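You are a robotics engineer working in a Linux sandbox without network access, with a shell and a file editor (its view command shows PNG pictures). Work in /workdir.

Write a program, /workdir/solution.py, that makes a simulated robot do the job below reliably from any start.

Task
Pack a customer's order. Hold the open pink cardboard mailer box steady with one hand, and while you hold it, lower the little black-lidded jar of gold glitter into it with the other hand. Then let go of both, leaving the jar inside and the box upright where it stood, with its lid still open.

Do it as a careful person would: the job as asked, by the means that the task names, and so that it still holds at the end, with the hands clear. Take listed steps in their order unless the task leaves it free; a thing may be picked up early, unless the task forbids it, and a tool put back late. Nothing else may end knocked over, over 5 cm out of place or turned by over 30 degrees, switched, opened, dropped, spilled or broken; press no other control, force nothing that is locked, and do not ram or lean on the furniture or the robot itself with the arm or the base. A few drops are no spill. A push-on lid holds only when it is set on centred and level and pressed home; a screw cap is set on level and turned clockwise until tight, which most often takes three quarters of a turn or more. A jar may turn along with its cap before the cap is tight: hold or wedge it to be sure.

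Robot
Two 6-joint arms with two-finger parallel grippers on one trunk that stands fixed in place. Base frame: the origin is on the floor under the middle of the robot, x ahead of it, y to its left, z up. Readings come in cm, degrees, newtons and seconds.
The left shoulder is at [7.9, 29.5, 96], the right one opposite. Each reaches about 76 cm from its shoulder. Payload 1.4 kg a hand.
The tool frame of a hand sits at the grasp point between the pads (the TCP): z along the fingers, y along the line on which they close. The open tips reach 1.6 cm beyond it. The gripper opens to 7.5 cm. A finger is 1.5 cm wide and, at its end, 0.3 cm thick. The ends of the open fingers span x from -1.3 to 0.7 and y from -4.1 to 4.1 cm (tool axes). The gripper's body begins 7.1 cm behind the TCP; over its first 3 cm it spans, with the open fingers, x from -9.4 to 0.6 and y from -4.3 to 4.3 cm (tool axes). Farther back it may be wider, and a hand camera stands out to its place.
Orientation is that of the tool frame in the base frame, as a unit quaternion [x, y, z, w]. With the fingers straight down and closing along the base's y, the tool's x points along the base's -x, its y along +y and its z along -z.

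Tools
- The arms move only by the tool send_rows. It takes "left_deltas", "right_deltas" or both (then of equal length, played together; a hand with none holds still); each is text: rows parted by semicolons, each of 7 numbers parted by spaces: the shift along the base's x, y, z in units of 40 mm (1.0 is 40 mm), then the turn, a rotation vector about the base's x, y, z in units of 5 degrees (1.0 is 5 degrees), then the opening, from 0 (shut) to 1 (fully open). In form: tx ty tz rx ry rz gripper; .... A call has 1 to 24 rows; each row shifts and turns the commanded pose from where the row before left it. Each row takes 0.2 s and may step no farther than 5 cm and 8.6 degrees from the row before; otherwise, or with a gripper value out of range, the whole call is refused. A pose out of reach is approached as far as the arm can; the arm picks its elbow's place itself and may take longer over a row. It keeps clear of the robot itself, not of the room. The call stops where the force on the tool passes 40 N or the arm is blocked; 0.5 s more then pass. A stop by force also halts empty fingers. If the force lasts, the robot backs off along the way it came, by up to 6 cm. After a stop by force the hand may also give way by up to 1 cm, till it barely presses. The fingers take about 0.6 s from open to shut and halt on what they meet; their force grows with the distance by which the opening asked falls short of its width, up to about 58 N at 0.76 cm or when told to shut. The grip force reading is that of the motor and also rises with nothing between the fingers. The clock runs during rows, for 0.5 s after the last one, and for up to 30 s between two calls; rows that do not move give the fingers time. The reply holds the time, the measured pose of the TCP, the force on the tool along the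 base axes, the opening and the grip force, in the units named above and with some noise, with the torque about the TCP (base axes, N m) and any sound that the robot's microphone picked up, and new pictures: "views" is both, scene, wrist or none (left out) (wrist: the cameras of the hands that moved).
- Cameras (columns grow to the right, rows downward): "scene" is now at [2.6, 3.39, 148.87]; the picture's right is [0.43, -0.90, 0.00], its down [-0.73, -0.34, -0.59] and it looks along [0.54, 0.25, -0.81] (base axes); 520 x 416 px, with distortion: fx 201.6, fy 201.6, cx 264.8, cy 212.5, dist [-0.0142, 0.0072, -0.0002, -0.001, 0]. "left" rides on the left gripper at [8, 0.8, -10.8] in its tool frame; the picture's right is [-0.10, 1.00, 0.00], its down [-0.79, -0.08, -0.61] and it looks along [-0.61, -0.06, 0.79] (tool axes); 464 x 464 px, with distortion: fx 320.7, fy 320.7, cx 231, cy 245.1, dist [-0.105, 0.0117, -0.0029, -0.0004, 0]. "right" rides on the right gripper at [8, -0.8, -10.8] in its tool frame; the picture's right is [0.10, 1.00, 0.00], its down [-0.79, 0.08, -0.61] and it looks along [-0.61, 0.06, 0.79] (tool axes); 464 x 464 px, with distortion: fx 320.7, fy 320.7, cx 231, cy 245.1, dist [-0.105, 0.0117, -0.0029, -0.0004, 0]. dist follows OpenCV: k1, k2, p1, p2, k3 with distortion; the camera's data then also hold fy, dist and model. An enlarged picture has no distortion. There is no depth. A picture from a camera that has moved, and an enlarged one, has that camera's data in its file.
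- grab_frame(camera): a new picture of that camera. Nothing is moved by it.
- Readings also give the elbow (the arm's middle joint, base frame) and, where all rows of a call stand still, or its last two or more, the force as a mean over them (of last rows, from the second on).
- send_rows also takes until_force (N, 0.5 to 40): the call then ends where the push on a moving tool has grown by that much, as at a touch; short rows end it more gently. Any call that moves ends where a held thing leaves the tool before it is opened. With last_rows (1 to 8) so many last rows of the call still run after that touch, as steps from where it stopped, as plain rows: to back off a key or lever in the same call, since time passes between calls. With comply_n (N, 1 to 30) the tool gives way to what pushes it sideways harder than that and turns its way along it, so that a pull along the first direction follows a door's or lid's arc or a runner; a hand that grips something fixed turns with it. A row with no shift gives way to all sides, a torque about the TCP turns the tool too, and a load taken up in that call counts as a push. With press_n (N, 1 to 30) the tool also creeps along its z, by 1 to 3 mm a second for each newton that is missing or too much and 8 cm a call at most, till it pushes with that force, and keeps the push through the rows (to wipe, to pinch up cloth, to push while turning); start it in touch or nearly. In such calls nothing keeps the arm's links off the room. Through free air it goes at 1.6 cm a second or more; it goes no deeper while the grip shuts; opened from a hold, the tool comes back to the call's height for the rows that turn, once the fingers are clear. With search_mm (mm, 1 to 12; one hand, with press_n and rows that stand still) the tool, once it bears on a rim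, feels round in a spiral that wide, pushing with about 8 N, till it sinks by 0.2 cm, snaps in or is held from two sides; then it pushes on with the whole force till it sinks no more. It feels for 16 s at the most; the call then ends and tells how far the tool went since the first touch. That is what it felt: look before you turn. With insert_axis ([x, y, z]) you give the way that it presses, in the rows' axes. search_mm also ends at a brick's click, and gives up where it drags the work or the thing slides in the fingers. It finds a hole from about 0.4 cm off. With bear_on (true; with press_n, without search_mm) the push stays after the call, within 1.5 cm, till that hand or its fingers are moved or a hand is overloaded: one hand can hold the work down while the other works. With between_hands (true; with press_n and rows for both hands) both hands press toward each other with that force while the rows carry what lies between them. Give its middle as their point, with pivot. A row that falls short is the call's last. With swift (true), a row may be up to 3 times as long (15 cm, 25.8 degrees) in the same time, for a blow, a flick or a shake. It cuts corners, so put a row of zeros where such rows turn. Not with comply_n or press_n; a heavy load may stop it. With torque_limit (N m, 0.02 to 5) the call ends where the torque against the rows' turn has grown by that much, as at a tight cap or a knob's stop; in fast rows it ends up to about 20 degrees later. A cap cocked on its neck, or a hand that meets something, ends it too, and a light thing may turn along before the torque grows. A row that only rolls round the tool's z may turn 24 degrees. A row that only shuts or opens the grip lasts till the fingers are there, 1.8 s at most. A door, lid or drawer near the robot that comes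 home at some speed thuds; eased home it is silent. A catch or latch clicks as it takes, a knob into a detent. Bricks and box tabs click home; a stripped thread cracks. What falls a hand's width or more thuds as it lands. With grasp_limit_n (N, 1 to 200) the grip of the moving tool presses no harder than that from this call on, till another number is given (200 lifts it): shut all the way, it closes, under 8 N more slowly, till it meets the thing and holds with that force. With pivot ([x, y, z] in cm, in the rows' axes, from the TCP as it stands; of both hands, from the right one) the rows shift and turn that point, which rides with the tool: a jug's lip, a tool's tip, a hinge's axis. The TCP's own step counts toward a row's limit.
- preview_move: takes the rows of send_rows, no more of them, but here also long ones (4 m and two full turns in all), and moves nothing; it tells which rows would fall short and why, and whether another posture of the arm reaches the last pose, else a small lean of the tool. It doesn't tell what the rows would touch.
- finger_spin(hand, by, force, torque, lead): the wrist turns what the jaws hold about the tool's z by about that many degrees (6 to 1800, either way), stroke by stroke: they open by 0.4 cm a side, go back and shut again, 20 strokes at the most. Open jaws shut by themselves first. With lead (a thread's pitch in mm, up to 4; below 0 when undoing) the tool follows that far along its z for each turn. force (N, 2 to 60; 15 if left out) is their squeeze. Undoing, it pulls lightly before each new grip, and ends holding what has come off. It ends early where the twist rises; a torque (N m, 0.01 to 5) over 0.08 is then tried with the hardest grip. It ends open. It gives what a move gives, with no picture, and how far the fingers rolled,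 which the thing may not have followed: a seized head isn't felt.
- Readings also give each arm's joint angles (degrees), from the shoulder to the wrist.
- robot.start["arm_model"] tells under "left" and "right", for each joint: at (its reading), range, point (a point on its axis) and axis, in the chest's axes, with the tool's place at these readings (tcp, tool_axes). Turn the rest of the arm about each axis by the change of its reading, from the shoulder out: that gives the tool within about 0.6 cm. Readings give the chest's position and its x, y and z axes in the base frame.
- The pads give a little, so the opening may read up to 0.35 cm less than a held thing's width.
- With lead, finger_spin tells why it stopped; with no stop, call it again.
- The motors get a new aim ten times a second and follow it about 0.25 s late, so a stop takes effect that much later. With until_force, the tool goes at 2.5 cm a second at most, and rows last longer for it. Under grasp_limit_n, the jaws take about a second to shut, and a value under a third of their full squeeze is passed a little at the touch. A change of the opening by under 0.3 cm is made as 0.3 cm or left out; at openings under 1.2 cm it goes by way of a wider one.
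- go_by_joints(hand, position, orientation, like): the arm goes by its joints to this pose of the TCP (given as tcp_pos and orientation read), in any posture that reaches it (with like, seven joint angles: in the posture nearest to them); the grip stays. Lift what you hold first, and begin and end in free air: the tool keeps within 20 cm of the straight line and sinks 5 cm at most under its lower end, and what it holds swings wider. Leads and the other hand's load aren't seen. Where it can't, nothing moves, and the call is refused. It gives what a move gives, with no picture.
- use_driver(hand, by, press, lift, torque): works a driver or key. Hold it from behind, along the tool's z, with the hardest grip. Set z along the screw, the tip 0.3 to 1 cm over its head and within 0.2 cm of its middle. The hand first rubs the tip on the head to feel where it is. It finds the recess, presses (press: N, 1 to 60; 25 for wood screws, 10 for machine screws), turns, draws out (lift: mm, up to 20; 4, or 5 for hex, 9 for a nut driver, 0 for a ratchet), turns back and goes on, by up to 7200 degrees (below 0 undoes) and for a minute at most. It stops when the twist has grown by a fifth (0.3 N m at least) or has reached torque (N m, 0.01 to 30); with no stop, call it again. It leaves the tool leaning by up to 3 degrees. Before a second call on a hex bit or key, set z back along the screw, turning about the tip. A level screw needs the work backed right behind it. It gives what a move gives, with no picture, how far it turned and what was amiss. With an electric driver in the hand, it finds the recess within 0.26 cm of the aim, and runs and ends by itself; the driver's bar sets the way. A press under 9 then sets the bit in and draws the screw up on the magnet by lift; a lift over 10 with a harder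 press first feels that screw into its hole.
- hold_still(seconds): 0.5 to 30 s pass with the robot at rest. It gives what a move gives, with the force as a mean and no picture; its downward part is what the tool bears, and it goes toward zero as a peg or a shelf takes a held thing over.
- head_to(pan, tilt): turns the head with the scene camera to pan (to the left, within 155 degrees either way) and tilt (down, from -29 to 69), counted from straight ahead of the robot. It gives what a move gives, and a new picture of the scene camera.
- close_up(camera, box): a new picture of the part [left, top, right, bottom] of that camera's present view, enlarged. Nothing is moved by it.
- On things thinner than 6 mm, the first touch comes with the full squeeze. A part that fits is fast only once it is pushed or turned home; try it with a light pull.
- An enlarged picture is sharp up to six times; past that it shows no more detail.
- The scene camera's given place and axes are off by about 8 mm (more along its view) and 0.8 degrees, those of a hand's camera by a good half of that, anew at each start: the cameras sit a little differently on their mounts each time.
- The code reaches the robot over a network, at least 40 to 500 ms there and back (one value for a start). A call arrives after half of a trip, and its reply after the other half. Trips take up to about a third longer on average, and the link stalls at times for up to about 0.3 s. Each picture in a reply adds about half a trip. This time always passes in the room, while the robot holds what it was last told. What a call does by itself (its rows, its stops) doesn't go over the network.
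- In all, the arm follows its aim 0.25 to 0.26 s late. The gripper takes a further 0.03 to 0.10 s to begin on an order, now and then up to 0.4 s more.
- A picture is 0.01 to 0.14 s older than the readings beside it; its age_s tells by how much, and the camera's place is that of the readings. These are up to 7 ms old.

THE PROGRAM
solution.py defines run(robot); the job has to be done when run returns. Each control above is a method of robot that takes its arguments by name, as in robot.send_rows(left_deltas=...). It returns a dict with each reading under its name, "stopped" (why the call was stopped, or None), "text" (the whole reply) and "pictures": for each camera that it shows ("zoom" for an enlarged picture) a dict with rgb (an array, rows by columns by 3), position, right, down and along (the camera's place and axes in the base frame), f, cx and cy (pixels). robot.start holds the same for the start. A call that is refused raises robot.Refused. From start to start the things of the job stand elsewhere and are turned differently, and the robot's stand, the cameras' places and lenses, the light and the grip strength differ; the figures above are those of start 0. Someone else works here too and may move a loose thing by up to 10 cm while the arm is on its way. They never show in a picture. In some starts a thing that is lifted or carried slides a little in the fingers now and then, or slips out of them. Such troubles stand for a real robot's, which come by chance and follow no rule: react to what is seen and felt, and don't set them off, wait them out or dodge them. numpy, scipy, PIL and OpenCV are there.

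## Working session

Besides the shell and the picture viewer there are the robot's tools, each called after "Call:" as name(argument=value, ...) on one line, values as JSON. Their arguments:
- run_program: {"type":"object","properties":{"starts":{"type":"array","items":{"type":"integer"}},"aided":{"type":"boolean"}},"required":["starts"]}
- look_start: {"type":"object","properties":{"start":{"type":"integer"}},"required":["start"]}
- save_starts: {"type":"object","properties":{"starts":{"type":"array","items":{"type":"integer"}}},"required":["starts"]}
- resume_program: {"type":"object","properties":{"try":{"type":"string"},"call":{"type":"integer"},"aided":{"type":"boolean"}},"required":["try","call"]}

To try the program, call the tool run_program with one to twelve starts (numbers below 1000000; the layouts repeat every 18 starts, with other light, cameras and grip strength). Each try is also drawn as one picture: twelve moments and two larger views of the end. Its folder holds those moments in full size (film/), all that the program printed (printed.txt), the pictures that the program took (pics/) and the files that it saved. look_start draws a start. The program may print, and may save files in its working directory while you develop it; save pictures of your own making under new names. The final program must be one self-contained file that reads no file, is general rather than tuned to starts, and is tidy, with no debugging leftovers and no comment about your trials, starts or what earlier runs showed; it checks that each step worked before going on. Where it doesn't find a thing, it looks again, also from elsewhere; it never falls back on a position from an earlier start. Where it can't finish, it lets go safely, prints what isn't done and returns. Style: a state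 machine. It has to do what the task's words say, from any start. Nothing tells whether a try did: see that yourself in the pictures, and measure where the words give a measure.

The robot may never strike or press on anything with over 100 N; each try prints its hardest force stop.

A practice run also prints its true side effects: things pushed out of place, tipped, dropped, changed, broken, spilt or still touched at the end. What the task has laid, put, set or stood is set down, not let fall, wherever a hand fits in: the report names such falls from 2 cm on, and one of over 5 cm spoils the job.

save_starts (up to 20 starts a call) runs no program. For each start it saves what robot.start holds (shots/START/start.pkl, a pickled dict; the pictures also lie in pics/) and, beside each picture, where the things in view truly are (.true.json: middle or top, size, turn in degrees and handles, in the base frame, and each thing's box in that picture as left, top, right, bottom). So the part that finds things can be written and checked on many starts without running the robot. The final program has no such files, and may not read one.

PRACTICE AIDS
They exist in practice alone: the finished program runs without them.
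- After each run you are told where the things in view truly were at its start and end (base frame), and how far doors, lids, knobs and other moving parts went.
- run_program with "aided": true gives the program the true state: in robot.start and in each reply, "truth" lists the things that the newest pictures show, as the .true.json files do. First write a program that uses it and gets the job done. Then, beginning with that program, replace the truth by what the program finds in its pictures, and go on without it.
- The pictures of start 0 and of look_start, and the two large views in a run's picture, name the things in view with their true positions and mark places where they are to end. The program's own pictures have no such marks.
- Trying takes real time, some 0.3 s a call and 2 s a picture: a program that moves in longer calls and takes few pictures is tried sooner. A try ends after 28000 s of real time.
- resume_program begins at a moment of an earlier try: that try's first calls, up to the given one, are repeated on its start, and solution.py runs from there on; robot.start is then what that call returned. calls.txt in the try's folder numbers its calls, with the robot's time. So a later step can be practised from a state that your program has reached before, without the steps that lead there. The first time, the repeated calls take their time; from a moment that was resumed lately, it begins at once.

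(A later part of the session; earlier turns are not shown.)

```bash
cd /workdir && cat src/e_robot.py src/d_plan.py
```

```text
# ---------------------------------------------------------------- robot

FAST, STEADY, SLOW = 3.0, 1.6, 0.8      # cm a row
TURN_PER_CM = 2.4                       # degrees that count as one cm of a row
ROWS_A_CALL = 24


class Trouble(Exception):
    """A step did not work."""


class Rig:
    """The robot with its latest readings."""

    def __init__(self, robot):
        self.robot, self.reading = robot, robot.start
        self.left, self.right = Hand(self, "left"), Hand(self, "right")

    def rest(self):
        self.reading = self.robot.hold_still(seconds=1.0)

    def head_view(self, pan, tilt):
        self.reading = self.robot.head_to(pan=pan, tilt=tilt)
        return View(self.reading["pictures"]["scene"])

    def enlarged(self, view, place, reach):
        """An enlarged scene view of what lies within reach (cm) of a place."""
        half = np.minimum(reach * view.f[0] / view.pose.local(place)[2] * np.array([1.25, 1.0]), view.size / 2)
        middle = np.clip(view.project(place), half, view.size - half)
        box = [int(value) for value in (*(middle - half), *(middle + half))]
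        return View(self.robot.close_up(camera="scene", box=box)["pictures"]["zoom"])


class Hand(Limb):
    """A hand that moves to true poses, and learns from its camera where it truly is."""

    def __init__(self, rig, name):
        start = rig.robot.start
        super().__init__(Arm(start["arm_model"][name], chest_of(start)))
        self.rig, self.name, self.opening = rig, name, start[name + "_grip_width"]
        self.mount = tool_of(start, name).inverse() @ View(start["pictures"][name]).pose
        self.camera_shift, self.camera_contrast = np.zeros(3), 0.0

    def corrected(self, read):
        return Pose(read.p + self.shift, read.R @ self.twist)

    @property
    def pose(self):
        return self.corrected(tool_of(self.rig.reading, self.name))

    @property
    def stance(self):
        return stance_of(self.pose)

    @property
    def width(self):
        return self.rig.reading[self.name + "_grip_width"]

    def present_body(self):
        return self.body(self.stance, self.width)

    @contextmanager
    def trying(self, stance):
        """Notes the stance as one that failed, should there be trouble."""
        try:
            yield
        except Trouble:
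            self.failed.append(stance)
            raise

    def rows_through(self, poses, pace):
        """Evenly paced rows from the present pose through the given ones."""
        poses = [self.pose, *poses]
        gaps = np.array([a.gap(b) for a, b in zip(poses, poses[1:])])
        marks = np.r_[0, np.cumsum(np.maximum(gaps[:, 0], gaps[:, 1] / TURN_PER_CM) + 1e-6)]
        stops = np.interp(np.linspace(0, marks[-1], int(marks[-1] / pace) + 2), marks, np.arange(len(poses)))
        legs = np.minimum(stops.astype(int), len(poses) - 2)
        path = [poses[leg].toward(poses[leg + 1], stop - leg) for leg, stop in zip(legs, stops)]
        return [[*(b.p - a.p) / 4, *turn_of(b.R @ a.R.T) / 5, self.still()[6]]
                for a, b in zip(path, path[1:])]

    def still(self):
        return [0, 0, 0, 0, 0, 0, min(self.opening / FULL_OPENING, 1.0)]

    def rows_down(self, depth, count):
        return [[0, 0, -depth / count / 4, *self.still()[3:]]] * count + [self.still()]

    def send(self, rows, **options):
        """Plays rows, as far as the arm reaches; tells whether nothing stopped them."""
        for first in range(0, len(rows), ROWS_A_CALL):
            text = "; ".join(" ".join(f"{value:.4f}" for value in row) for row in rows[first:first + ROWS_A_CALL])
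            self.rig.reading = self.rig.robot.send_rows(**{self.name + "_deltas": text}, **options)
            if self.rig.reading["stopped"] or "out of reach" in self.rig.reading["text"]:
                break
        return not self.rig.reading["stopped"]

    def follow(self, stances, pace):
        """Moves through the stances and comes to rest; tells whether that is near the last one."""
        poses = [stance_pose(stance) for stance in stances]
        if not self.send(self.rows_through(poses, pace) + [self.still()] * 2):
            raise Trouble(f"the {self.name} hand was stopped: {self.rig.reading['stopped']}")
        distance, angle = self.pose.gap(poses[-1])
        return distance < 3.5 and angle < 10.0

    def settle(self, stance, across=0.25, height=0.3):
        """Takes out what the soft joints leave of the way to a stance. Returns the distance left."""
        for _ in range(3):
            miss, angle = stance[:3] - self.pose.p, self.pose.gap(stance_pose(stance))[1]
            if np.linalg.norm(miss[:2]) < across and abs(miss[2]) < height and angle < 1.5:
                break
            self.follow([stance], SLOW)
        return np.linalg.norm(stance[:3] - self.pose.p)

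    def sink_to_touch(self, lowest):
        """Sinks in small steps until the hand no longer follows them; tells whether that came about."""
        while self.pose.p[2] > lowest:
            before = self.pose.p[2]
            if not self.send(self.rows_down(0.6, 2)) or before - self.pose.p[2] < 0.2:
                return True
        return False

    def grip(self, opening, **options):
        self.opening = opening
        self.send([self.still()], **options)

    def view(self, picture=None):
        """A picture of the hand's camera, placed as truly as is known."""
        view = View(picture or self.rig.robot.grab_frame(camera=self.name)["pictures"][self.name])
        view.tool = self.corrected(view.pose @ self.mount.inverse())
        if self.width > FULL_OPENING - 0.2:
            view.pose = self.mount
            shift, contrast = camera_offset(view, FULL_OPENING)
            if contrast > max(self.camera_contrast, 0.5):
                self.camera_shift, self.camera_contrast = shift, contrast
        view.pose = view.tool @ self.mount.shifted(self.camera_shift)
        return view

    def learn(self, view, error):
        """Takes in that what the view shows truly lies at `error` times where it seemed."""
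        true = error @ view.tool
        self.shift = self.shift + true.p - view.tool.p
        self.twist = self.twist @ view.tool.R.T @ true.R


# ---------------------------------------------------------------- planning
# A stance is (x, y, z, heading, lean, roll) of a tool; arrays of stances are checked all at once.

HOLD_HEIGHT, HOLD_OPENING, HOLD_HOVER = 3.5, 5.6, 4.0
GRIP_HEIGHT, JAR_AHEAD, RELEASE_OPENING, CARRY_LIFT = 2.3, 0.4, 5.3, 5.6
HEADINGS, LEANS, ROLLS = np.arange(-180, 180, 10), np.arange(-30, 56, 5), (0, 7, 14, 21)
TRUNK_RADIUS, SHOULDER_Y = 13.0, 30.0
BEST_SIGHT = 21.0                       # degrees off the fingers, where a hand's camera sees past them
LEAST_GAP, WORST_COST = 0.15, 3.0

Plan = namedtuple("Plan", "cost hold pick place")


def axes_of(stances):
    return tool_axes(stances[..., 3], stances[..., 4], stances[..., 5])


def stance_pose(stance):
    return Pose(stance[:3], axes_of(stance))


def stance_of(pose):
    y, z = pose.R[:, 1], pose.R[:, 2]
    heading = np.arctan2(-y[0], y[1])
    ahead = np.array([np.cos(heading), np.sin(heading), 0])
    lean = np.arctan2(z @ ahead, -z @ np.cross(ahead, y))
    return np.array([*pose.p, *np.degrees([heading, lean, np.arcsin(y[2])])])


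def withdrawn(stances, up, back=0.0):
    """Stances moved upward, and backward along the fingers."""
    stances = np.array(stances, float)
    stances[..., :3] += up * UP - back * axes_of(stances)[..., 2]
    return stances


def to_jar_foot(stances):
    """From the tool to the foot of the jar that it holds in the middle of its pads."""
    return JAR_AHEAD * tool_axes(stances[..., 3], 90.0)[..., 2] - GRIP_HEIGHT * UP


def combinations(*values):
    return np.stack(np.meshgrid(*values, indexing="ij"), -1).reshape(-1, len(values)).astype(float)


def risk(gap):
    return np.exp(-np.maximum(gap, -20.0) / 0.6)


class Body(namedtuple("Body", "centres as_read radii margin")):
    """Spheres round an arm for each of several stances: where they truly are, and where the
    robot reads them. It is by the latter that the robot keeps its arms apart."""

    def part(self, index, stride=1):
        return Body(self.centres[index, ::stride], self.as_read[index, ::stride], self.radii[::stride], self.margin[index])

    def room_to(self, other):
        """The room to the other arm, which counts for less than that to a thing at rest."""
        gap = np.inf
        for mine, theirs in ((self.centres, other.centres[0]), (self.as_read, other.as_read[0])):
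            a, b = (mine - theirs[0]).reshape(-1, 3), theirs - theirs[0]
            distance = np.sqrt(np.maximum((a * a).sum(1)[:, None] + (b * b).sum(1) - 2 * a @ b.T, 0))
            gap = np.minimum(gap, ((distance - other.radii).min(1).reshape(mine.shape[:2]) - self.radii).min(1))
        return (gap - 0.4) / 1.5


class Limb:
    """An arm with its hand, how far the hand truly is from where it is read, and the stances
    that have failed it."""

    def __init__(self, arm):
        self.arm, self.shift, self.twist, self.failed = arm, np.zeros(3), np.eye(3), []

    def reach(self, stances):
        return self.arm.solve(stances[:, :3] - self.shift, axes_of(stances) @ self.twist.T)

    def body(self, stances, opening, with_jar=False):
        stances = np.atleast_2d(stances)
        p, R = stances[:, None, :3], axes_of(stances)
        joints, margin = self.reach(stances)
        shoulder, elbow, pitch_joint, wrist = (joints + self.shift).transpose(1, 0, 2)
        motor = np.cross(unit(wrist - pitch_joint), np.cross(UP, unit((wrist - shoulder) * [1, 1, 0])))
        links = [wrist + 4.5 * motor, pitch_joint + 2 * motor]
        links += [pitch_joint + share * (elbow - pitch_joint) for share in (0.15, 0.35, 0.55, 0.75)]
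        hand, jar = hand_spheres(opening), jar_spheres()[:None if with_jar else 0]
        rest = np.concatenate([np.stack(links, 1), p + to_jar_foot(stances)[:, None] + jar[:, :3]], 1)
        true, as_read = (np.concatenate([p + hand[:, :3] @ axes.transpose(0, 2, 1), rest], 1) for axes in (R, R @ self.twist.T))
        padding = np.minimum(0.025 * np.linalg.norm(hand[:, :3], axis=1), 0.4)
        radii = np.concatenate([hand[:, 3] + padding, LINK_RADII, jar[:, 3]])
        return Body(np.float32(true), np.float32(as_read - self.shift), np.float32(radii), margin)

    def distrust(self, stances):
        """An added cost for stances like those that have failed."""
        cost = np.zeros(len(stances))
        for failed in self.failed:
            cost += 0.7 * np.exp(-np.sum((wrap(stances - failed) / [2.5, 2.5, 2.5, 20, 12, 12]) ** 2, 1))
        return cost


class World:
    """Where the box and the jar's foot are."""

    def __init__(self, box, lid_angle, jar):
        self.box, self.lid_angle, self.jar = box, lid_angle, jar

    @property
    def table(self):
        return self.box.p[2]

    def gap_to_box(self, body):
        least = np.inf
        for plate in np.float32(self.box.apply(np.delete(box_plates(self.lid_angle), FLOOR_PLATE, 0))):
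            sides = plate[[1, 3]] - plate[0]
            axes = np.float32(unit([*sides, np.cross(*sides)]))
            half = np.float32([*np.linalg.norm(sides, axis=1) / 2, 0.1])
            beyond = np.maximum(np.abs((body.centres - plate.mean(0)) @ axes.T) - half, 0)
            least = np.minimum(least, np.einsum("knj,knj->kn", beyond, beyond))
        return (np.sqrt(least) - body.radii).min(1)

    def gap_to_jar(self, body):
        offset = body.centres - self.jar
        return (np.hypot(np.maximum(np.hypot(offset[..., 0], offset[..., 1]) - JAR_RADIUS, 0),
                         np.maximum(offset[..., 2] - JAR_HEIGHT, 0)) - body.radii).min(1)

    def gap(self, body, other=None, mind_jar=True):
        """The room (cm) that each stance of a body has to things, to the robot and to its joint limits."""
        bulky = body.radii > 1.2
        x, y, z = body.centres[:, bulky].transpose(2, 0, 1)
        beside = np.maximum(np.abs(y) - np.where(z < self.table + 28, SHOULDER_Y, 0), 0)
        gaps = [self.gap_to_box(body), body.margin, (z - body.radii[bulky]).min(1) - self.table,
                (np.hypot(x, beside) - body.radii[bulky]).min(1) - TRUNK_RADIUS]
        if mind_jar and self.jar is not None:
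            gaps.append(self.gap_to_jar(body))
        if other is not None:
            gaps.append(body.room_to(other))
        return np.min(gaps, 0)

    def inside_box(self, foot):
        x, y, z = self.box.local(foot)
        return abs(x) < BOX_DEPTH and abs(y) < BOX_WIDTH and z < 2.0

    def floor_at(self, foot):
        return self.table + BOX_FLOOR * self.inside_box(foot)


def ranked(world, limb, stances, extra, opening, approach, other=None, mind_jar=False, with_jar=False):
    """Those stances that are free all along their approach (pairs of up and back), and their
    costs; cheapest first."""
    gap = limb.reach(stances)[1]
    for up, back in approach:
        free = gap > LEAST_GAP
        stances, extra = stances[free], extra[free]
        body = limb.body(withdrawn(stances, up, back), opening, with_jar)
        gap = np.minimum(gap[free], world.gap(body, other, mind_jar))
    cost = np.where(gap > LEAST_GAP, risk(gap) + extra + 0.02 * (stances[:, 4] / 40) ** 2 + limb.distrust(stances), np.inf)
    order = np.argsort(cost)[:np.isfinite(cost).sum()]
    return stances[order], cost[order]


def corner_spots(stances):
    """Where in the box's frame these stances pinch a front corner without shifting it: the inner
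    finger wedges between the two walls and the outer one meets the corner's edge."""
    mirror, corner, diagonal = np.sign(stances[:, :2]), np.array([BOX_DEPTH, BOX_WIDTH]), unit([1, 1])
    pad = along_lines(FINGER_PAD, 12)[0] @ axes_of(stances).transpose(0, 2, 1)
    sunk = pad[..., 2:] + stances[:, None, 2:3] < BOX_RIM
    inner = corner - BOX_WALL - np.where(sunk, pad[..., :2] * mirror[:, None], -np.inf).max(1)
    return (inner + np.outer((corner - inner) @ diagonal / 2, diagonal)) * mirror


def box_holds(world, limb):
    """Ways to pinch the box: by the front wall, by a side wall or square across a front corner.
    A hand that is short of reach may tip toward the box's middle, but not away, which would tilt it."""
    depth, width = BOX_DEPTH - BOX_WALL / 2, BOX_WIDTH - BOX_WALL / 2
    front = combinations([depth], np.linspace(-6, 6, 11), [HOLD_HEIGHT], [-90, 90], LEANS, ROLLS)
    flanks = combinations(np.linspace(-3.6, 3.6, 9), [-width, width], [HOLD_HEIGHT], [0, 180], LEANS, ROLLS)
    corners = combinations([depth], [-width, width], [HOLD_HEIGHT], [-45, 135], LEANS, ROLLS)
    corners[:, 3] *= np.sign(corners[:, 1])
    stances = np.vstack([front, flanks, corners])
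    at_corner, roll = np.arange(len(stances)) >= len(front) + len(flanks), stances[:, 5].copy()
    stances[:, 2] += 1.2 * np.sin(np.radians(roll))
    stances[:, 5] *= np.sign(np.sum(tool_axes(stances[:, 3], 0)[:, :2, 1] * stances[:, :2], 1))
    stances[at_corner, :2] = corner_spots(stances[at_corner])
    stances[:, :3], stances[:, 3] = world.box.apply(stances[:, :3]), wrap(stances[:, 3] + world.box.yaw)
    extra = at_corner * (0.17 + 0.4 * (stances[:, 4] < 30)) + 0.015 * roll
    return ranked(world, limb, stances, extra, HOLD_OPENING, [(0, 0), (2, 0), (HOLD_HOVER, 0), (HOLD_HOVER, 4)], mind_jar=True)


def jar_picks(world, limb, other):
    stances = combinations(*world.jar[:, None], HEADINGS, LEANS, [0])
    stances[:, :3] -= to_jar_foot(stances)
    return ranked(world, limb, stances, np.zeros(len(stances)), FULL_OPENING,
                  [(0, 0), (CARRY_LIFT, 0), (CARRY_LIFT, 4)], other)


def jar_places(world, limb, lean_costs):
    """Ways to set the jar down in the box, with a lean that it can also be picked with."""
    along = np.array([1.4, 2.6, 3.3, 4.0, 4.6])
    stances = combinations([-2, -1, 0, 1, 2], [*-along, 0, *along], [BOX_FLOOR + GRIP_HEIGHT], HEADINGS, list(lean_costs), [0])
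    stances[:, :3] = world.box.apply(stances[:, :3])
    extra = np.array([lean_costs[lean] for lean in stances[:, 4]])
    return ranked(world, limb, stances, extra, RELEASE_OPENING, [(0, 0), (CARRY_LIFT / 2, 0), (CARRY_LIFT, 0)], with_jar=True)


def plan_job(world, holder, packer, hold=None, bound=WORST_COST):
    """The hold, pick and place that leave the most room, or None. A given hold is kept."""
    holds, hold_costs = box_holds(world, holder) if hold is None else ([hold], [0.0])
    picks, pick_costs = jar_picks(world, packer, None if hold is None else holder.body(hold, 1.0))
    if not len(holds) or not len(picks):
        return None
    lean_costs = {lean: pick_costs[picks[:, 4] == lean].min() for lean in np.unique(picks[:, 4])}
    places, place_costs = jar_places(world, packer, lean_costs)
    low, high = (packer.body(withdrawn(places, up), RELEASE_OPENING, True) for up in (0, CARRY_LIFT + 0.5))
    picking = packer.body(picks, FULL_OPENING)
    best = None
    for hold, hold_cost in zip(holds, hold_costs):
        held = holder.body(hold, 1.0)
        index = np.flatnonzero(hold_cost + place_costs < bound)
        room = np.full(len(index), np.inf)
        for body, stride in ((low, 12), (low, 3), (low, 1), (high, 1)):
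            room = np.minimum(room, body.part(index, stride).room_to(held))
            cost = hold_cost + place_costs[index] + risk(room)
            hopeful = (cost < bound) & (room > 0)
            index, room, cost = index[hopeful], room[hopeful], cost[hopeful]
        if len(index):
            place = places[index[cost.argmin()]]
            same = np.flatnonzero(picks[:, 4] == place[4])
            total = (cost.min() + pick_costs[same] - lean_costs[place[4]] + risk(picking.part(same).room_to(held))
                     + 0.02 * np.abs(wrap(picks[same, 3] - place[3])) / 90)
            if total.min() < bound:
                best = Plan(total.min(), hold, picks[same[total.argmin()]], place)
                bound = best.cost
    return best


def plan_route(world, limb, start, goal, opening, other, with_jar=False):
    """Stances that lead from start to goal with room to spare, and the least gap on the way.
    With the jar in hand, the lean stays as it is and the way stays low."""
    random = np.random.default_rng(0)
    weights = np.array([1, 1, 1, 0.2, 0.2, 0.2])
    share = np.linspace(0, 1, 9)[1:, None]

    def judge(corners):
        steps = np.diff(corners, axis=1)
        stances = (corners[:, :-1, None] + share * steps[:, :, None]).reshape(-1, 6)
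        gap = world.gap(limb.body(stances, opening, with_jar), other, not with_jar).reshape(len(corners), 3, -1)
        length = np.linalg.norm(steps * weights, axis=2)
        height = stances[:, 2].reshape(gap.shape)
        unease = 0.3 * np.abs(height - goal[2]) if with_jar else np.exp((world.table + 8 - height) / 4)
        cost = ((1 + unease + 10 * np.exp(-np.maximum(gap, -30) / 1.2)).mean(2) * length).sum(1)
        return cost + 100 * risk(gap.min((1, 2))), gap.min((1, 2)), stances.reshape(len(corners), -1, 6)

    ends = [np.r_[goal[:3], start[3] + wrap(goal[3] - start[3]) + extra, goal[4:]] for extra in (0, -360, 360)]
    corners = np.array([np.linspace(start, end, 4) for end in ends])
    cost, gap, routes = judge(corners)
    for spread in (8, 12, 6, 3, 8, 2):
        if gap[cost.argmin()] > (1.4 if with_jar else 2.5):
            break
        noise = random.normal(size=(48, 4, 6)) + random.normal(size=(48, 1, 6))
        noise *= 0.7 * spread * np.array([0, 1, 1, 0])[:, None] * ([1, 1, 0.2, 3, 0, 0] if with_jar else [1, 1, 0.6, 3, 2, 0])
        noise[0] = 0
        corners = corners[cost.argmin()] + noise
        cost, gap, routes = judge(corners)
    return routes[cost.argmin()], gap[cost.argmin()]


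def viewpoint(world, limb, stance, target, opening, other):
    """A roomy stance behind and above another, from which the hand's camera sees a target well."""
    offsets = combinations([4, 7, 10, 13], [3, 6, 9, 12], [-20, -10, 0, 8], [-15, 0, 15])
    stances = np.array([withdrawn(stance + [0, 0, 0, swing, tilt, 0], up, back) for up, back, tilt, swing in offsets])
    seen = np.einsum("ki,kij->kj", target - stances[:, :3], axes_of(stances)) - CAMERA_IN_TOOL
    off_best = np.degrees(np.arctan2(-seen[:, 0], seen[:, 2])) - BEST_SIGHT
    cost = (off_best / 10) ** 2 + np.abs(offsets - [6, 9, 0, 0]) @ [0.04, 0.04, 0.015, 0.02]
    body = limb.body(stances, opening)
    return stances[np.argmin(cost - np.minimum(world.gap(body._replace(margin=2 * body.margin), other), 3.5))]


def lookout(world, limb, target, other):
    """The best stance above the height of the box's lid from which the hand's camera sees a target
    past that lid, after its cost."""
    heading, lean, distance = combinations(HEADINGS, LEANS, [28, 33, 38, 43]).T
    sight = tool_axes(heading, lean + BEST_SIGHT)[..., 2]
    camera = target - distance[:, None] * sight
    stances = np.column_stack([camera - tool_axes(heading, lean) @ CAMERA_IN_TOOL, heading, lean, 0 * lean])
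    line = Body(target - np.arange(3, 18, 2)[:, None] * sight[:, None], None, 0.0, None)
    room = np.minimum(world.gap(limb.body(stances, FULL_OPENING), other), stances[:, 2] - world.table - LID_TOP)
    askew = np.abs(wrap(heading - np.degrees(np.arctan2(*(target - limb.arm.base)[1::-1]))))
    cost = (0.03 * distance + 0.005 * askew + 0.01 * np.abs(lean - 20)
            - 2 * np.minimum(room, 3.0) - np.minimum(world.gap_to_box(line), 2.5))
    return cost.min(), stances[cost.argmin()]
```

```bash
cd /workdir && cat src/a_geom.py src/b_shapes.py src/c_vision.py
```

```text
from collections import namedtuple
from contextlib import contextmanager, suppress
from enum import Enum, auto

import cv2
import numpy as np
from scipy import ndimage
from scipy.spatial.transform import Rotation

UP = np.array([0.0, 0.0, 1.0])


# ---------------------------------------------------------------- geometry

def unit(v):
    v = np.asarray(v, float)
    return v / (np.linalg.norm(v, axis=-1, keepdims=True) + 1e-12)


def turn(rotvec_deg):
    """Rotation matrix of a rotation vector in degrees."""
    return Rotation.from_rotvec(np.asarray(rotvec_deg, float), degrees=True).as_matrix()


def turn_of(matrix):
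    """Rotation vector in degrees of a rotation matrix."""
    return Rotation.from_matrix(matrix).as_rotvec(degrees=True)


def wrap(deg):
    return (deg + 180.0) % 360.0 - 180.0


class Pose:
    """A rigid frame: origin p (cm) and axes R (columns)."""

    def __init__(self, p, R):
        self.p = np.asarray(p, float)
        self.R = np.asarray(R, float)

    def __matmul__(self, other):
        return Pose(self.p + self.R @ other.p, self.R @ other.R)

    def inverse(self):
        return Pose(-self.R.T @ self.p, self.R.T)

    def apply(self, points):
        return np.asarray(points, float) @ self.R.T + self.p

    def local(self, points):
        return (np.asarray(points, float) - self.p) @ self.R

    def shifted(self, shift):
        return Pose(self.p + np.asarray(shift, float), self.R)

    def toward(self, other, share):
        return Pose(self.p + share * (other.p - self.p),
                    turn(share * turn_of(other.R @ self.R.T)) @ self.R)

    def gap(self, other):
        """Distance (cm) and angle (degrees) to another pose."""
        return np.linalg.norm(other.p - self.p), np.linalg.norm(turn_of(other.R @ self.R.T))

    @property
    def yaw(self):
        return np.degrees(np.arctan2(self.R[1, 0], self.R[0, 0]))


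def laid_flat(pose, height):
    return Pose([*pose.p[:2], height], turn([0, 0, pose.yaw]))


def tool_axes(heading, lean, roll=0.0):
    """The fingers point by `lean` degrees from straight down toward `heading`; the hand camera is on
    the other side. The hand is then tipped to the right of that heading by `roll` degrees."""
    h, t, r = (np.radians(angle)[..., None] for angle in np.broadcast_arrays(heading, lean, roll))
    ahead = np.cos(h) * [1, 0, 0] + np.sin(h) * [0, 1, 0]
    y = np.cos(r) * np.cross(UP, ahead) + np.sin(r) * UP
    z = np.sin(t) * ahead - np.cos(t) * np.cross(ahead, y)
    return np.stack([np.cross(y, z), y, z], -1)


class Arm:
    """Closed-form inverse kinematics of one arm, built from the robot's arm model."""

    def __init__(self, model, chest):
        used = [0, 1, 3, 4, 5, 6]
        self.at = np.array(model["at"], float)[used]
        self.range = np.array(model["range"], float)[used]
        point = chest.apply(np.array(model["point"], float)[used])
        axis = unit(np.array(model["axis"], float)[used] @ chest.R.T)
        tool = Pose(chest.apply(model["tcp"]), chest.R @ np.array(model["tool_axes"], float).T)
        wrist = point[4] + axis[4] * np.dot(point[5] - point[4], axis[4])
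        self.base, self.height = point[0], point[1, 2]
        self.wrist_in_tool = tool.local(wrist)
        out = unit((wrist - self.base) * [1, 1, 0])
        side = np.cross(UP, out)
        self.offset = np.dot(point[1] - self.base, out)
        self.links = np.linalg.norm([point[2] - point[1], point[3] - point[2], wrist - point[3]], axis=1)
        _, _, raw = self._raw(tool.p, tool.R)
        across = np.cross(side, unit(wrist - point[3]))
        signs = [axis[0] @ UP, axis[1] @ side, axis[2] @ side, axis[3] @ side,
                 -axis[4] @ across, axis[5] @ tool.R[:, 2]]
        self.sign = np.sign(signs)
        self.zero = raw

    def _raw(self, p, R):
        """Joint places, spare stretch (cm) and geometric joint angles for tool poses."""
        wrist = p + R @ self.wrist_in_tool
        out = unit((wrist - self.base) * [1, 1, 0])
        side = np.cross(UP, out)
        x, z = R[..., 0], R[..., 2]
        swing = np.sum(z * side, -1)
        along = unit(z - swing[..., None] * side)
        pitch_joint = wrist - self.links[2] * along
        r = np.sum((pitch_joint - self.base) * out, -1) - self.offset
        h = pitch_joint[..., 2] - self.height
        a, b, d = self.links[0], self.links[1], np.hypot(r, h)
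        bend = np.arccos(np.clip((d * d - a * a - b * b) / (2 * a * b), -1, 1))
        upper = np.arctan2(r, h) - np.arctan2(b * np.sin(bend), a + b * np.cos(bend))
        last = np.arctan2(np.sum(along * out, -1), along[..., 2])
        across = np.cross(side, along)
        roll = np.arctan2(np.sum(x * np.cross(z, across), -1), np.sum(x * across, -1))
        angles = np.stack([np.arctan2(out[..., 1], out[..., 0]), upper, bend, last - upper - bend,
                           np.arcsin(np.clip(swing, -1, 1)), roll], -1)
        shoulder = self.base * [1, 1, 0] + self.offset * out + self.height * UP
        elbow = shoulder + a * (np.sin(upper)[..., None] * out + np.cos(upper)[..., None] * UP)
        return np.stack([shoulder, elbow, pitch_joint, wrist], -2), a + b - d, np.degrees(angles)

    def solve(self, p, R):
        """Joint places, and about how many cm the tool has left to the arm's limits."""
        joints, spare, raw = self._raw(np.asarray(p, float), R)
        q = self.at + self.sign * wrap(raw - self.zero)
        degrees_left = np.minimum(q - self.range[:, 0], self.range[:, 1] - q).min(-1)
        return joints, np.minimum(degrees_left / 3, 1.5 * (spare - 0.5))


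def chest_of(reading):
    return Pose(reading["chest position"], np.array(reading["chest axes"], float).T)


def tool_of(reading, hand):
    return Pose(reading[hand + "_tcp_pos"], Rotation.from_quat(reading[hand + "_orientation"]).as_matrix())


class View:
    """A picture with its camera."""

    def __init__(self, picture):
        self.rgb = np.asarray(picture["rgb"])
        axes = np.column_stack([picture["right"], picture["down"], picture["along"]])
        self.pose = Pose(picture["position"], Rotation.from_matrix(axes).as_matrix())
        self.f = np.array([picture["f"], picture.get("fy", picture["f"])], float)
        self.centre = np.array([picture["cx"], picture["cy"]], float)
        self.dist = np.array(picture.get("dist", np.zeros(5)), float)
        self.size = np.array(self.rgb.shape[1::-1])

    def _distort(self, xy):
        k1, k2, p1, p2, k3 = self.dist
        x, y = xy[..., 0], xy[..., 1]
        r2 = np.minimum(x * x + y * y, 4.0)
        gain = 1 + r2 * (k1 + r2 * (k2 + r2 * k3))
        return np.stack([x * gain + 2 * p1 * x * y + p2 * (r2 + 2 * x * x),
                         y * gain + p1 * (r2 + 2 * y * y) + 2 * p2 * x * y], -1)

    def pixels(self, in_camera):
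        """Pixels of points given in the camera's frame."""
        xy = in_camera[..., :2] / np.maximum(in_camera[..., 2:], 0.5)
        return self._distort(xy) * self.f + self.centre

    def project(self, points):
        return self.pixels(self.pose.local(points))

    def rays(self, pixels):
        """Directions in the camera's frame (z = 1) through pixels."""
        aim = (np.asarray(pixels, float) - self.centre) / self.f
        xy = aim.copy()
        for _ in range(10):
            xy += aim - self._distort(xy)
        return np.concatenate([xy, np.ones_like(xy[..., :1])], -1)

    def on_level(self, pixels, z):
        """Where the rays through pixels meet the level plane at height z."""
        rays = self.rays(pixels) @ self.pose.R.T
        return self.pose.p + rays * ((z - self.pose.p[2]) / np.minimum(rays[..., 2:], -1e-3))

    def inside(self, pixels, border=0):
        return np.all((pixels >= border) & (pixels <= self.size - 1 - border), -1)


# ---------------------------------------------------------------- shapes (cm)

TABLE_Z = 76.0
BOX_DEPTH, BOX_WIDTH = 5.47, 8.0        # from the box's middle
BOX_RIM, BOX_FLOOR, BOX_WALL = 3.9, 0.35, 0.28
LID_OPEN, LID_TOP, FLOOR_PLATE = 115.0, 15.0, 4
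JAR_RADIUS, JAR_HEIGHT, CAP_RADIUS = 2.1, 3.5, 2.05
FULL_OPENING = 7.5
FINGER_PAD = np.array([[-2.8, 0, -1.55], [-1.7, 0, 0.1], [-0.28, 0, 1.62], [0.7, 0, 1.62], [0.75, 0, -2.5]])
CAMERA_IN_TOOL = np.array([8.0, 0.0, -10.8])
LINK_RADII = (4.2, 4.8, 4.2, 4.2, 4.5, 5.0)


def box_plates(lid_angle=LID_OPEN):
    """The box as rectangles: four walls, floor, lid, tuck flap and tab. Its frame lies in the
    middle of its underside, with x toward the front wall and y along the hinge."""
    a = np.radians(lid_angle)
    along, inward = np.array([np.cos(a), 0, np.sin(a)]), np.array([np.sin(a), 0, -np.cos(a)])
    hinge = np.array([-5.44, 0.0, 4.0])

    def strip(start, end, half):
        side = np.array([0.0, half, 0.0])
        return [start - side, start + side, end + side, end - side]

    floor = np.array([[1, 1, 0], [-1, 1, 0], [-1, -1, 0], [1, -1, 0]]) * [BOX_DEPTH, BOX_WIDTH, 0]
    walls = [[p, q, q + BOX_RIM * UP, p + BOX_RIM * UP] for p, q in zip(floor, np.roll(floor, -1, 0))]
    return np.array(walls + [floor, strip(hinge, hinge + 11.1 * along, 7.91),
                             strip(hinge + 10.8 * along, hinge + 10.8 * along + 2.1 * inward, 7.59),
                             strip(hinge + 10.8 * along, hinge + 12.3 * along, 1.66)])


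def hand_spheres(opening):
    """Spheres (x, y, z, radius; tool frame) that cover a hand: fingers, slide, motor, camera."""
    spheres = []
    for z, back, thickness in ((1.3, -0.7, 0.5), (0.2, -1.9, 0.7), (-1.0, -3.0, 0.9), (-2.4, -4.3, 1.4),
                               (-4.0, -6.0, 2.0), (-5.8, -9.1, 2.5)):
        r = thickness / 2
        count = int(np.ceil((0.8 - back - thickness) / (1.0 + r))) + 1
        spheres += [(x, side * (opening / 2 + r), z, r)
                    for x in np.linspace(back + r, 0.8 - r, count) for side in (-1, 1)]
    spheres += [(x, y, -7.5, 1.3) for x in np.linspace(-8.1, -0.4, 4) for y in (-3.3, -1.1, 1.1, 3.3)]
    spheres += [(-4.4, 0, z, 3.0) for z in (-10.0, -12.2, -14.4, -16.6)] + [(-7.8, 0, -9.8, 1.8)]
    spheres += [(x, 0, -12.1, 0.9) for x in (0.0, 2.0, 4.0, 6.0)] + [(9.1, 0, -11.9, 1.9)]
    return np.array(spheres)


def jar_spheres():
    """Spheres that cover an upright jar, from its foot."""
    a = np.radians(np.arange(0, 360, 45))
    return np.array([((JAR_RADIUS - 0.5) * np.cos(t), (JAR_RADIUS - 0.5) * np.sin(t), z, 0.6)
                     for t in a for z in (0.55, JAR_HEIGHT - 0.55)])


# ---------------------------------------------------------------- vision

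def sample(image, pixels):
    return ndimage.map_coordinates(image, [pixels[..., 1], pixels[..., 0]], order=1, mode="nearest")


def along_lines(corners, count):
    """Evenly spread points, and their directions, on the lines between successive corners."""
    a, b = np.asarray(corners[:-1], float), np.asarray(corners[1:], float)
    share = (np.arange(count) + 0.5)[None, :, None] / count
    return (a[:, None] + share * (b - a)[:, None]).reshape(-1, 3), np.repeat(unit(b - a), count, 0)


def normals_in(view, points, directions):
    """Pixels of points on edges, and the edges' normals in the picture."""
    pixels = view.project(points)
    return pixels, unit(view.project(points + 0.05 * directions) - pixels)[:, ::-1] * [1, -1]


class Colours:
    """Colour maps of a view that depend little on the light."""

    def __init__(self, view):
        logs = np.log(cv2.GaussianBlur(view.rgb.astype(np.float32), (0, 0), 0.8) + 8)
        self.light = logs.mean(2)
        self.warmth = logs[..., 0] - logs[..., 2]
        self.pinkness = logs[..., 0] + logs[..., 2] - 2 * logs[..., 1]
        pink = (self.pinkness > 0.25) & (self.warmth > -0.05) & (self.warmth < 0.6)
        self.pink = cv2.morphologyEx(pink.astype(np.uint8), cv2.MORPH_OPEN, np.ones((2, 2), np.uint8)) > 0
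        # Dark grey may be a hand in front of the box, so only the rest tells where the box is not.
        bright = self.light > np.percentile(self.light, 90) - 0.4
        self.not_box = (self.pinkness < 0.16) & ((self.warmth > 0.25) | bright)

    def disregard(self, view, centres, radii):
        """Takes what these spheres cover as telling nothing about where the box ends."""
        covered = np.zeros(self.light.shape, np.uint8)
        for centre, radius in zip(view.pose.local(centres), radii):
            if centre[2] > radius + 1 and np.abs(centre[:2]).max() < 1.3 * centre[2]:
                cv2.circle(covered, tuple(int(value) for value in view.pixels(centre)),
                           int(view.f[0] * radius / centre[2]), 1, -1)
        self.not_box &= covered == 0


def camera_offset(view, opening):
    """How far a hand camera sits from its given place, found from the outline of the fingers.
    The view's pose is in the tool frame. Returns the offset and the outline's contrast."""
    light = Colours(view).light
    points, outward = [], []
    for side in (-1, 1):
        corners = np.array([*FINGER_PAD[:4], [0.7, 0.27, 1.6], [0.75, 0.68, -1.2], [0.7, 1.5, -3.2]])
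        p, directions = along_lines((corners + [0, opening / 2, 0]) * [1, side, 1], 6)
        points.append(p)
        outward.append(side * normals_in(view, p, directions)[1])
    points, outward = np.vstack(points), np.vstack(outward)
    best, contrast = np.zeros(3), 0.0
    for reach, count, probe in ((2.0, 21, 4.0), (0.3, 11, 2.0), (0.09, 7, 1.2)):
        steps = np.linspace(-reach, reach, count)
        offsets = best + np.stack(np.meshgrid(steps / 2, steps / 2, steps), -1).reshape(-1, 3) @ view.pose.R.T
        pixels = view.project(points[None] - offsets[:, None])
        rise = sample(light, pixels + probe * outward) - sample(light, pixels - probe * outward)
        score = np.tanh(rise / 0.4).mean(1)
        best, contrast = offsets[score.argmax()], score.max()
    return best, contrast


def nudged(pose, step, pivot):
    """The pose shifted by step[:3] and turned about the pivot by step[3:6]."""
    R = turn(step[3:6])
    return Pose(pivot + R @ (pose.p - pivot) + step[:3], R @ pose.R)


def box_silhouette(view, pose, lid_angle=LID_OPEN):
    mask = np.zeros(view.rgb.shape[:2], np.uint8)
    plates = box_plates(lid_angle)
    share = np.arange(6)[None, None, :, None] / 6
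    rims = (plates[:, :, None] + share * (np.roll(plates, -1, 1) - plates)[:, :, None]).reshape(len(plates), -1, 3)
    for rim in np.round(view.project(pose.apply(rims)) * 8).astype(np.int32):
        cv2.fillPoly(mask, [rim], 1, shift=3)
    return cv2.morphologyEx(mask, cv2.MORPH_CLOSE, np.ones((3, 3), np.uint8))


def box_overlap(colours, silhouette):
    """How well a silhouette agrees with the pink in a picture, from 0 to 1."""
    inside = silhouette > 0
    labels, _ = ndimage.label(colours.pink)
    touched = np.isin(labels, np.unique(labels[inside & colours.pink]))
    shared = np.count_nonzero(inside & colours.pink)
    return shared / (np.count_nonzero(touched) + np.count_nonzero(inside & colours.not_box) + 30.0)


def box_edge_points(lid_angle):
    edges = [along_lines(np.vstack([plate, plate[:1]]), count)
             for plate, count in zip(box_plates(lid_angle), (20, 20, 20, 20, 1, 20, 8, 3))]
    return np.vstack([e[0] for e in edges]), np.vstack([e[1] for e in edges])


def match_box_outline(view, colours, pose, lid_angle, reach):
    """Pairs the model's outline with the nearest borders of pink within `reach` pixels."""
    points, directions = box_edge_points(lid_angle)
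    pixels, normals = normals_in(view, pose.apply(points), directions @ pose.R.T)
    mask = box_silhouette(view, pose, lid_angle).astype(np.float32)
    drop = sample(mask, pixels - 1.8 * normals) - sample(mask, pixels + 1.8 * normals)
    index = np.flatnonzero((np.abs(drop) > 0.9) & view.inside(pixels, 5)
                           & (view.pose.local(pose.apply(points))[:, 2] > 3))
    pixels, normals = pixels[index], normals[index] * np.sign(drop[index])[:, None]
    steps = np.arange(-reach - 4, reach + 4.1, 0.5)
    lines = pixels[:, None] + steps[None, :, None] * normals[:, None]
    pinkness, clear = sample(colours.pinkness, lines), sample(colours.not_box.astype(np.float32), lines)
    here, beyond, middle = pinkness[:, 8:-8], pinkness[:, 9:-7], (pinkness[:, :-16] + pinkness[:, 16:]) / 2
    border = ((pinkness[:, :-16] > 0.24) & (clear[:, 16:] > 0.5) & (here >= middle) & (beyond < middle)
              & view.inside(lines[:, 16:]))
    offsets = np.where(border, steps[8:-8] + 0.5 * (here - middle) / np.maximum(here - beyond, 1e-4), np.inf)
    offsets = offsets[np.arange(len(index)), np.abs(offsets).argmin(1)] if len(index) else np.zeros(0)
    found = np.isfinite(offsets)
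    return index[found], pixels[found] + offsets[found, None] * normals[found], normals[found]


def robust_step(misses, state, spread, scale):
    """One Gauss-Newton step on pixel misses, drawn toward a zero state with the given spread.
    Returns the new state and its covariance."""
    miss = misses(state)
    slopes = np.stack([(misses(state + 0.01 * e) - miss) / 0.01 for e in np.eye(len(state))], 1)
    weight = 1 / (scale ** 2 + miss ** 2) / 4
    information = slopes.T @ (slopes * weight[:, None]) + np.diag(1 / spread ** 2)
    step = np.linalg.solve(information, slopes.T @ (weight * miss) + state / spread ** 2)
    return state - step, np.linalg.inv(information)


class BoxFit:
    """The box's pose in a view, from a guess. `spread` is how far the guess may be off:
    shifts (3), turns about the pivot (3) and the lid's angle."""

    def __init__(self, view, colours, guess, lid_angle, pivot, spread):
        spread, state = np.asarray(spread, float), np.zeros(7)
        for reach in (60, 45, 32, 22, 15, 10, 7, 5, 4, 3):
            index, targets, normals = match_box_outline(view, colours, nudged(guess, state, pivot),
                                                        lid_angle + state[6], reach)
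            points = box_edge_points(lid_angle)[0][index]
            swing = box_edge_points(lid_angle + 1.0)[0][index] - points

            def misses(s):
                seen = view.project(nudged(guess, s, pivot).apply(points + s[6] * swing))
                return np.sum((seen - targets) * normals, 1)

            for _ in range(3):
                state, covariance = robust_step(misses, state, spread, reach / 5)
        self.pose, self.lid_angle = nudged(guess, state, pivot), lid_angle + state[6]
        self.edges = int(np.sum(np.abs(misses(state)) < 1.5))
        self.doubt = float(np.sqrt(np.trace(covariance[:3, :3])))
        self.overlap = box_overlap(colours, box_silhouette(view, self.pose, self.lid_angle))
        self.good = self.overlap > 0.82 and self.edges + 8 > 0.6 * len(index)


def pink_places(view, table):
    """Places on the table with a patch of pink of about the box's size, best first."""
    count, _, stats, centres = cv2.connectedComponentsWithStats(Colours(view).pink.astype(np.uint8))
    places = []
    for stat, centre in zip(stats[1:], centres[1:]):
        place = view.on_level(centre, table + 4)
        area = stat[cv2.CC_STAT_AREA] * (view.pose.local(place)[2] / view.f[0]) ** 2
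        if 50 < area < 600 and np.linalg.norm(place[:2]) < 90:
            places.append((abs(np.log(area / 250)), place))
    return [place for _, place in sorted(places, key=lambda entry: entry[0])]


def find_box(view, place):
    """Fits the box, turned any way, to the pink patch near a place in an enlarged scene view."""
    colours = Colours(view)
    labels, count = ndimage.label(colours.pink)
    if not count:
        return None
    rows, columns = np.nonzero(labels == 1 + np.bincount(labels.ravel())[1:].argmax())
    middle, table = np.array([columns.mean(), rows.mean()]), place[2] - 4
    guesses = []
    for yaw in range(-180, 180, 10):
        pose = Pose([*place[:2], table], turn([0, 0, yaw]))
        for _ in range(2):
            m = cv2.moments(box_silhouette(view, pose), True)
            drawn = np.array([m["m10"], m["m01"]]) / max(m["m00"], 1)
            pose = pose.shifted(view.on_level(middle, place[2]) - view.on_level(drawn, place[2]))
        mask = box_silhouette(view, pose) > 0
        guesses.append((np.sum(mask & colours.pink) / np.sum(mask | colours.pink), pose))
    guesses.sort(key=lambda entry: -entry[0])
    fits = [BoxFit(view, colours, pose, LID_OPEN, pose.p, [3, 3, 2, 0.6, 0.6, 15, 2]) for _, pose in guesses[:5]]
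    return max(fits, key=lambda fit: fit.overlap)


def cap_places(view, centre, reach, table):
    """Places on the table, near a centre, that look like a small dark round cap; best first."""
    light = Colours(view).light
    steps = np.arange(-reach, reach + 0.01, 0.5)
    grid = np.stack(np.meshgrid(centre[0] + steps, centre[1] + steps, [table + JAR_HEIGHT], indexing="ij"), -1)[:, :, 0]
    toward = unit((view.pose.p - grid) * [1, 1, 0])
    across = np.cross(UP, toward)

    def ring(radius, angles, drop=0.0):
        return np.stack([sample(light, view.project(
            grid + radius * (np.cos(a) * toward + np.sin(a) * across) - drop * UP)) for a in np.radians(angles)])

    cap = np.sort(np.concatenate([ring(0, [0]), ring(1.5, range(0, 360, 45))]), 0)[-2]
    around = np.concatenate([ring(2.9, range(90, 271, 30)), ring(JAR_RADIUS, (-40, 0, 40), 2.6)])
    score = np.where(view.inside(view.project(grid), 4), np.sort(around, 0)[2:5].mean(0) - cap, 0)
    peaks = (score == ndimage.maximum_filter(score, 9)) & (score > 0.35)
    order = np.argsort(-score[peaks])
    return list(grid[peaks][order] - JAR_HEIGHT * UP)


class JarFit:
    """The foot of the upright jar in a view, from the outline of its black cap."""

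    def __init__(self, view, guess, height_spread):
        colours = Colours(view)
        spread, state = np.array([2.0, 2.0, height_spread]), np.zeros(3)
        toward = unit((view.pose.p - guess) * [1, 1, 0])
        across = np.cross(UP, toward)
        distance = np.linalg.norm((view.pose.p - guess)[:2])
        size = JAR_RADIUS * view.f[0] / np.linalg.norm(view.pose.p - guess)
        graze = np.arccos(min(JAR_RADIUS / max(distance, 1e-3), 1.0))
        angles = np.linspace(graze, 2 * np.pi - graze, 25)[:, None]
        rim = CAP_RADIUS * (np.cos(angles) * toward + np.sin(angles) * across) + JAR_HEIGHT * UP
        flank = np.outer([0.2, 0.45, 0.7], UP)
        points, directions = along_lines(np.vstack([rim[0] - flank[::-1], rim, rim[-1] - flank]), 2)
        unlike_cap = colours.light + colours.pinkness + colours.warmth / 2
        for share in (0.45, 0.3, 0.15, 0.08):
            pixels, normals = normals_in(view, guess + state + points, directions)
            middle = view.project(guess + state + (JAR_HEIGHT - 0.4) * UP)
            normals *= np.sign(np.sum(normals * (pixels - middle), 1))[:, None]
            reach = max(share * size, 2.5)
            steps = np.arange(-reach - 1.5, reach + 1.6, 0.25)
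            level = sample(unlike_cap, pixels[:, None] + steps[None, :, None] * normals[:, None])
            rise = level[:, 12:] - level[:, :-12]
            found = rise.max(1) > 0.2
            targets = pixels + steps[6:-6][rise.argmax(1), None] * normals

            def misses(s):
                return np.sum((view.project(guess + s + points) - targets) * normals, 1)[found]

            for _ in range(3):
                state, covariance = robust_step(misses, state, spread, reach / 5)
        self.foot = guess + state
        self.share = float(np.sum(np.abs(misses(state)) < 1.2)) / len(points)
        self.doubt = float(np.sqrt(np.trace(covariance)))
        a, h = (g.reshape(-1, 1) for g in np.meshgrid(np.radians(np.arange(-70, 71, 5)), np.arange(0.3, 2.6, 0.1)))
        body = view.project(self.foot + JAR_RADIUS * (np.cos(a) * toward + np.sin(a) * across) + h * UP)
        top = view.project(self.foot + 0.6 * (rim - JAR_HEIGHT * UP) + JAR_HEIGHT * UP)
        self.darkness = float(np.percentile(sample(colours.light, body), 85) - np.median(sample(colours.light, top)))
        self.gold = float(np.percentile(sample(colours.warmth, body), 95) - np.median(sample(colours.warmth, top)))
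        self.capped = self.share > 0.55 and self.darkness > 0.25
        self.good = self.capped and self.darkness > 0.4 and self.gold > 0.15


def jar_drift(before, after):
    """How far the jar between a hand's fingers has moved against that hand from one view of its camera
    to another: the distance and its downward part. None if the jar is not found again."""
    foot = before.tool.p + to_jar_foot(stance_of(before.tool))
    outline = before.project(foot + jar_spheres()[:, :3])
    corner = np.maximum(outline.min(0), 0).astype(int)
    (left, top), (right, bottom) = corner, outline.max(0).astype(int)
    old, new = (light - cv2.GaussianBlur(light, (0, 0), 6) for light in (Colours(before).light, Colours(after).light))
    _, likeness, _, found = cv2.minMaxLoc(cv2.matchTemplate(new, old[top:bottom, left:right], cv2.TM_CCOEFF_NORMED))
    down = before.project(foot + UP) - before.project(foot + 2 * UP)
    shift = (found - corner) / np.linalg.norm(down)
    return (np.linalg.norm(shift), shift @ unit(down)) if likeness > 0.55 else None
```

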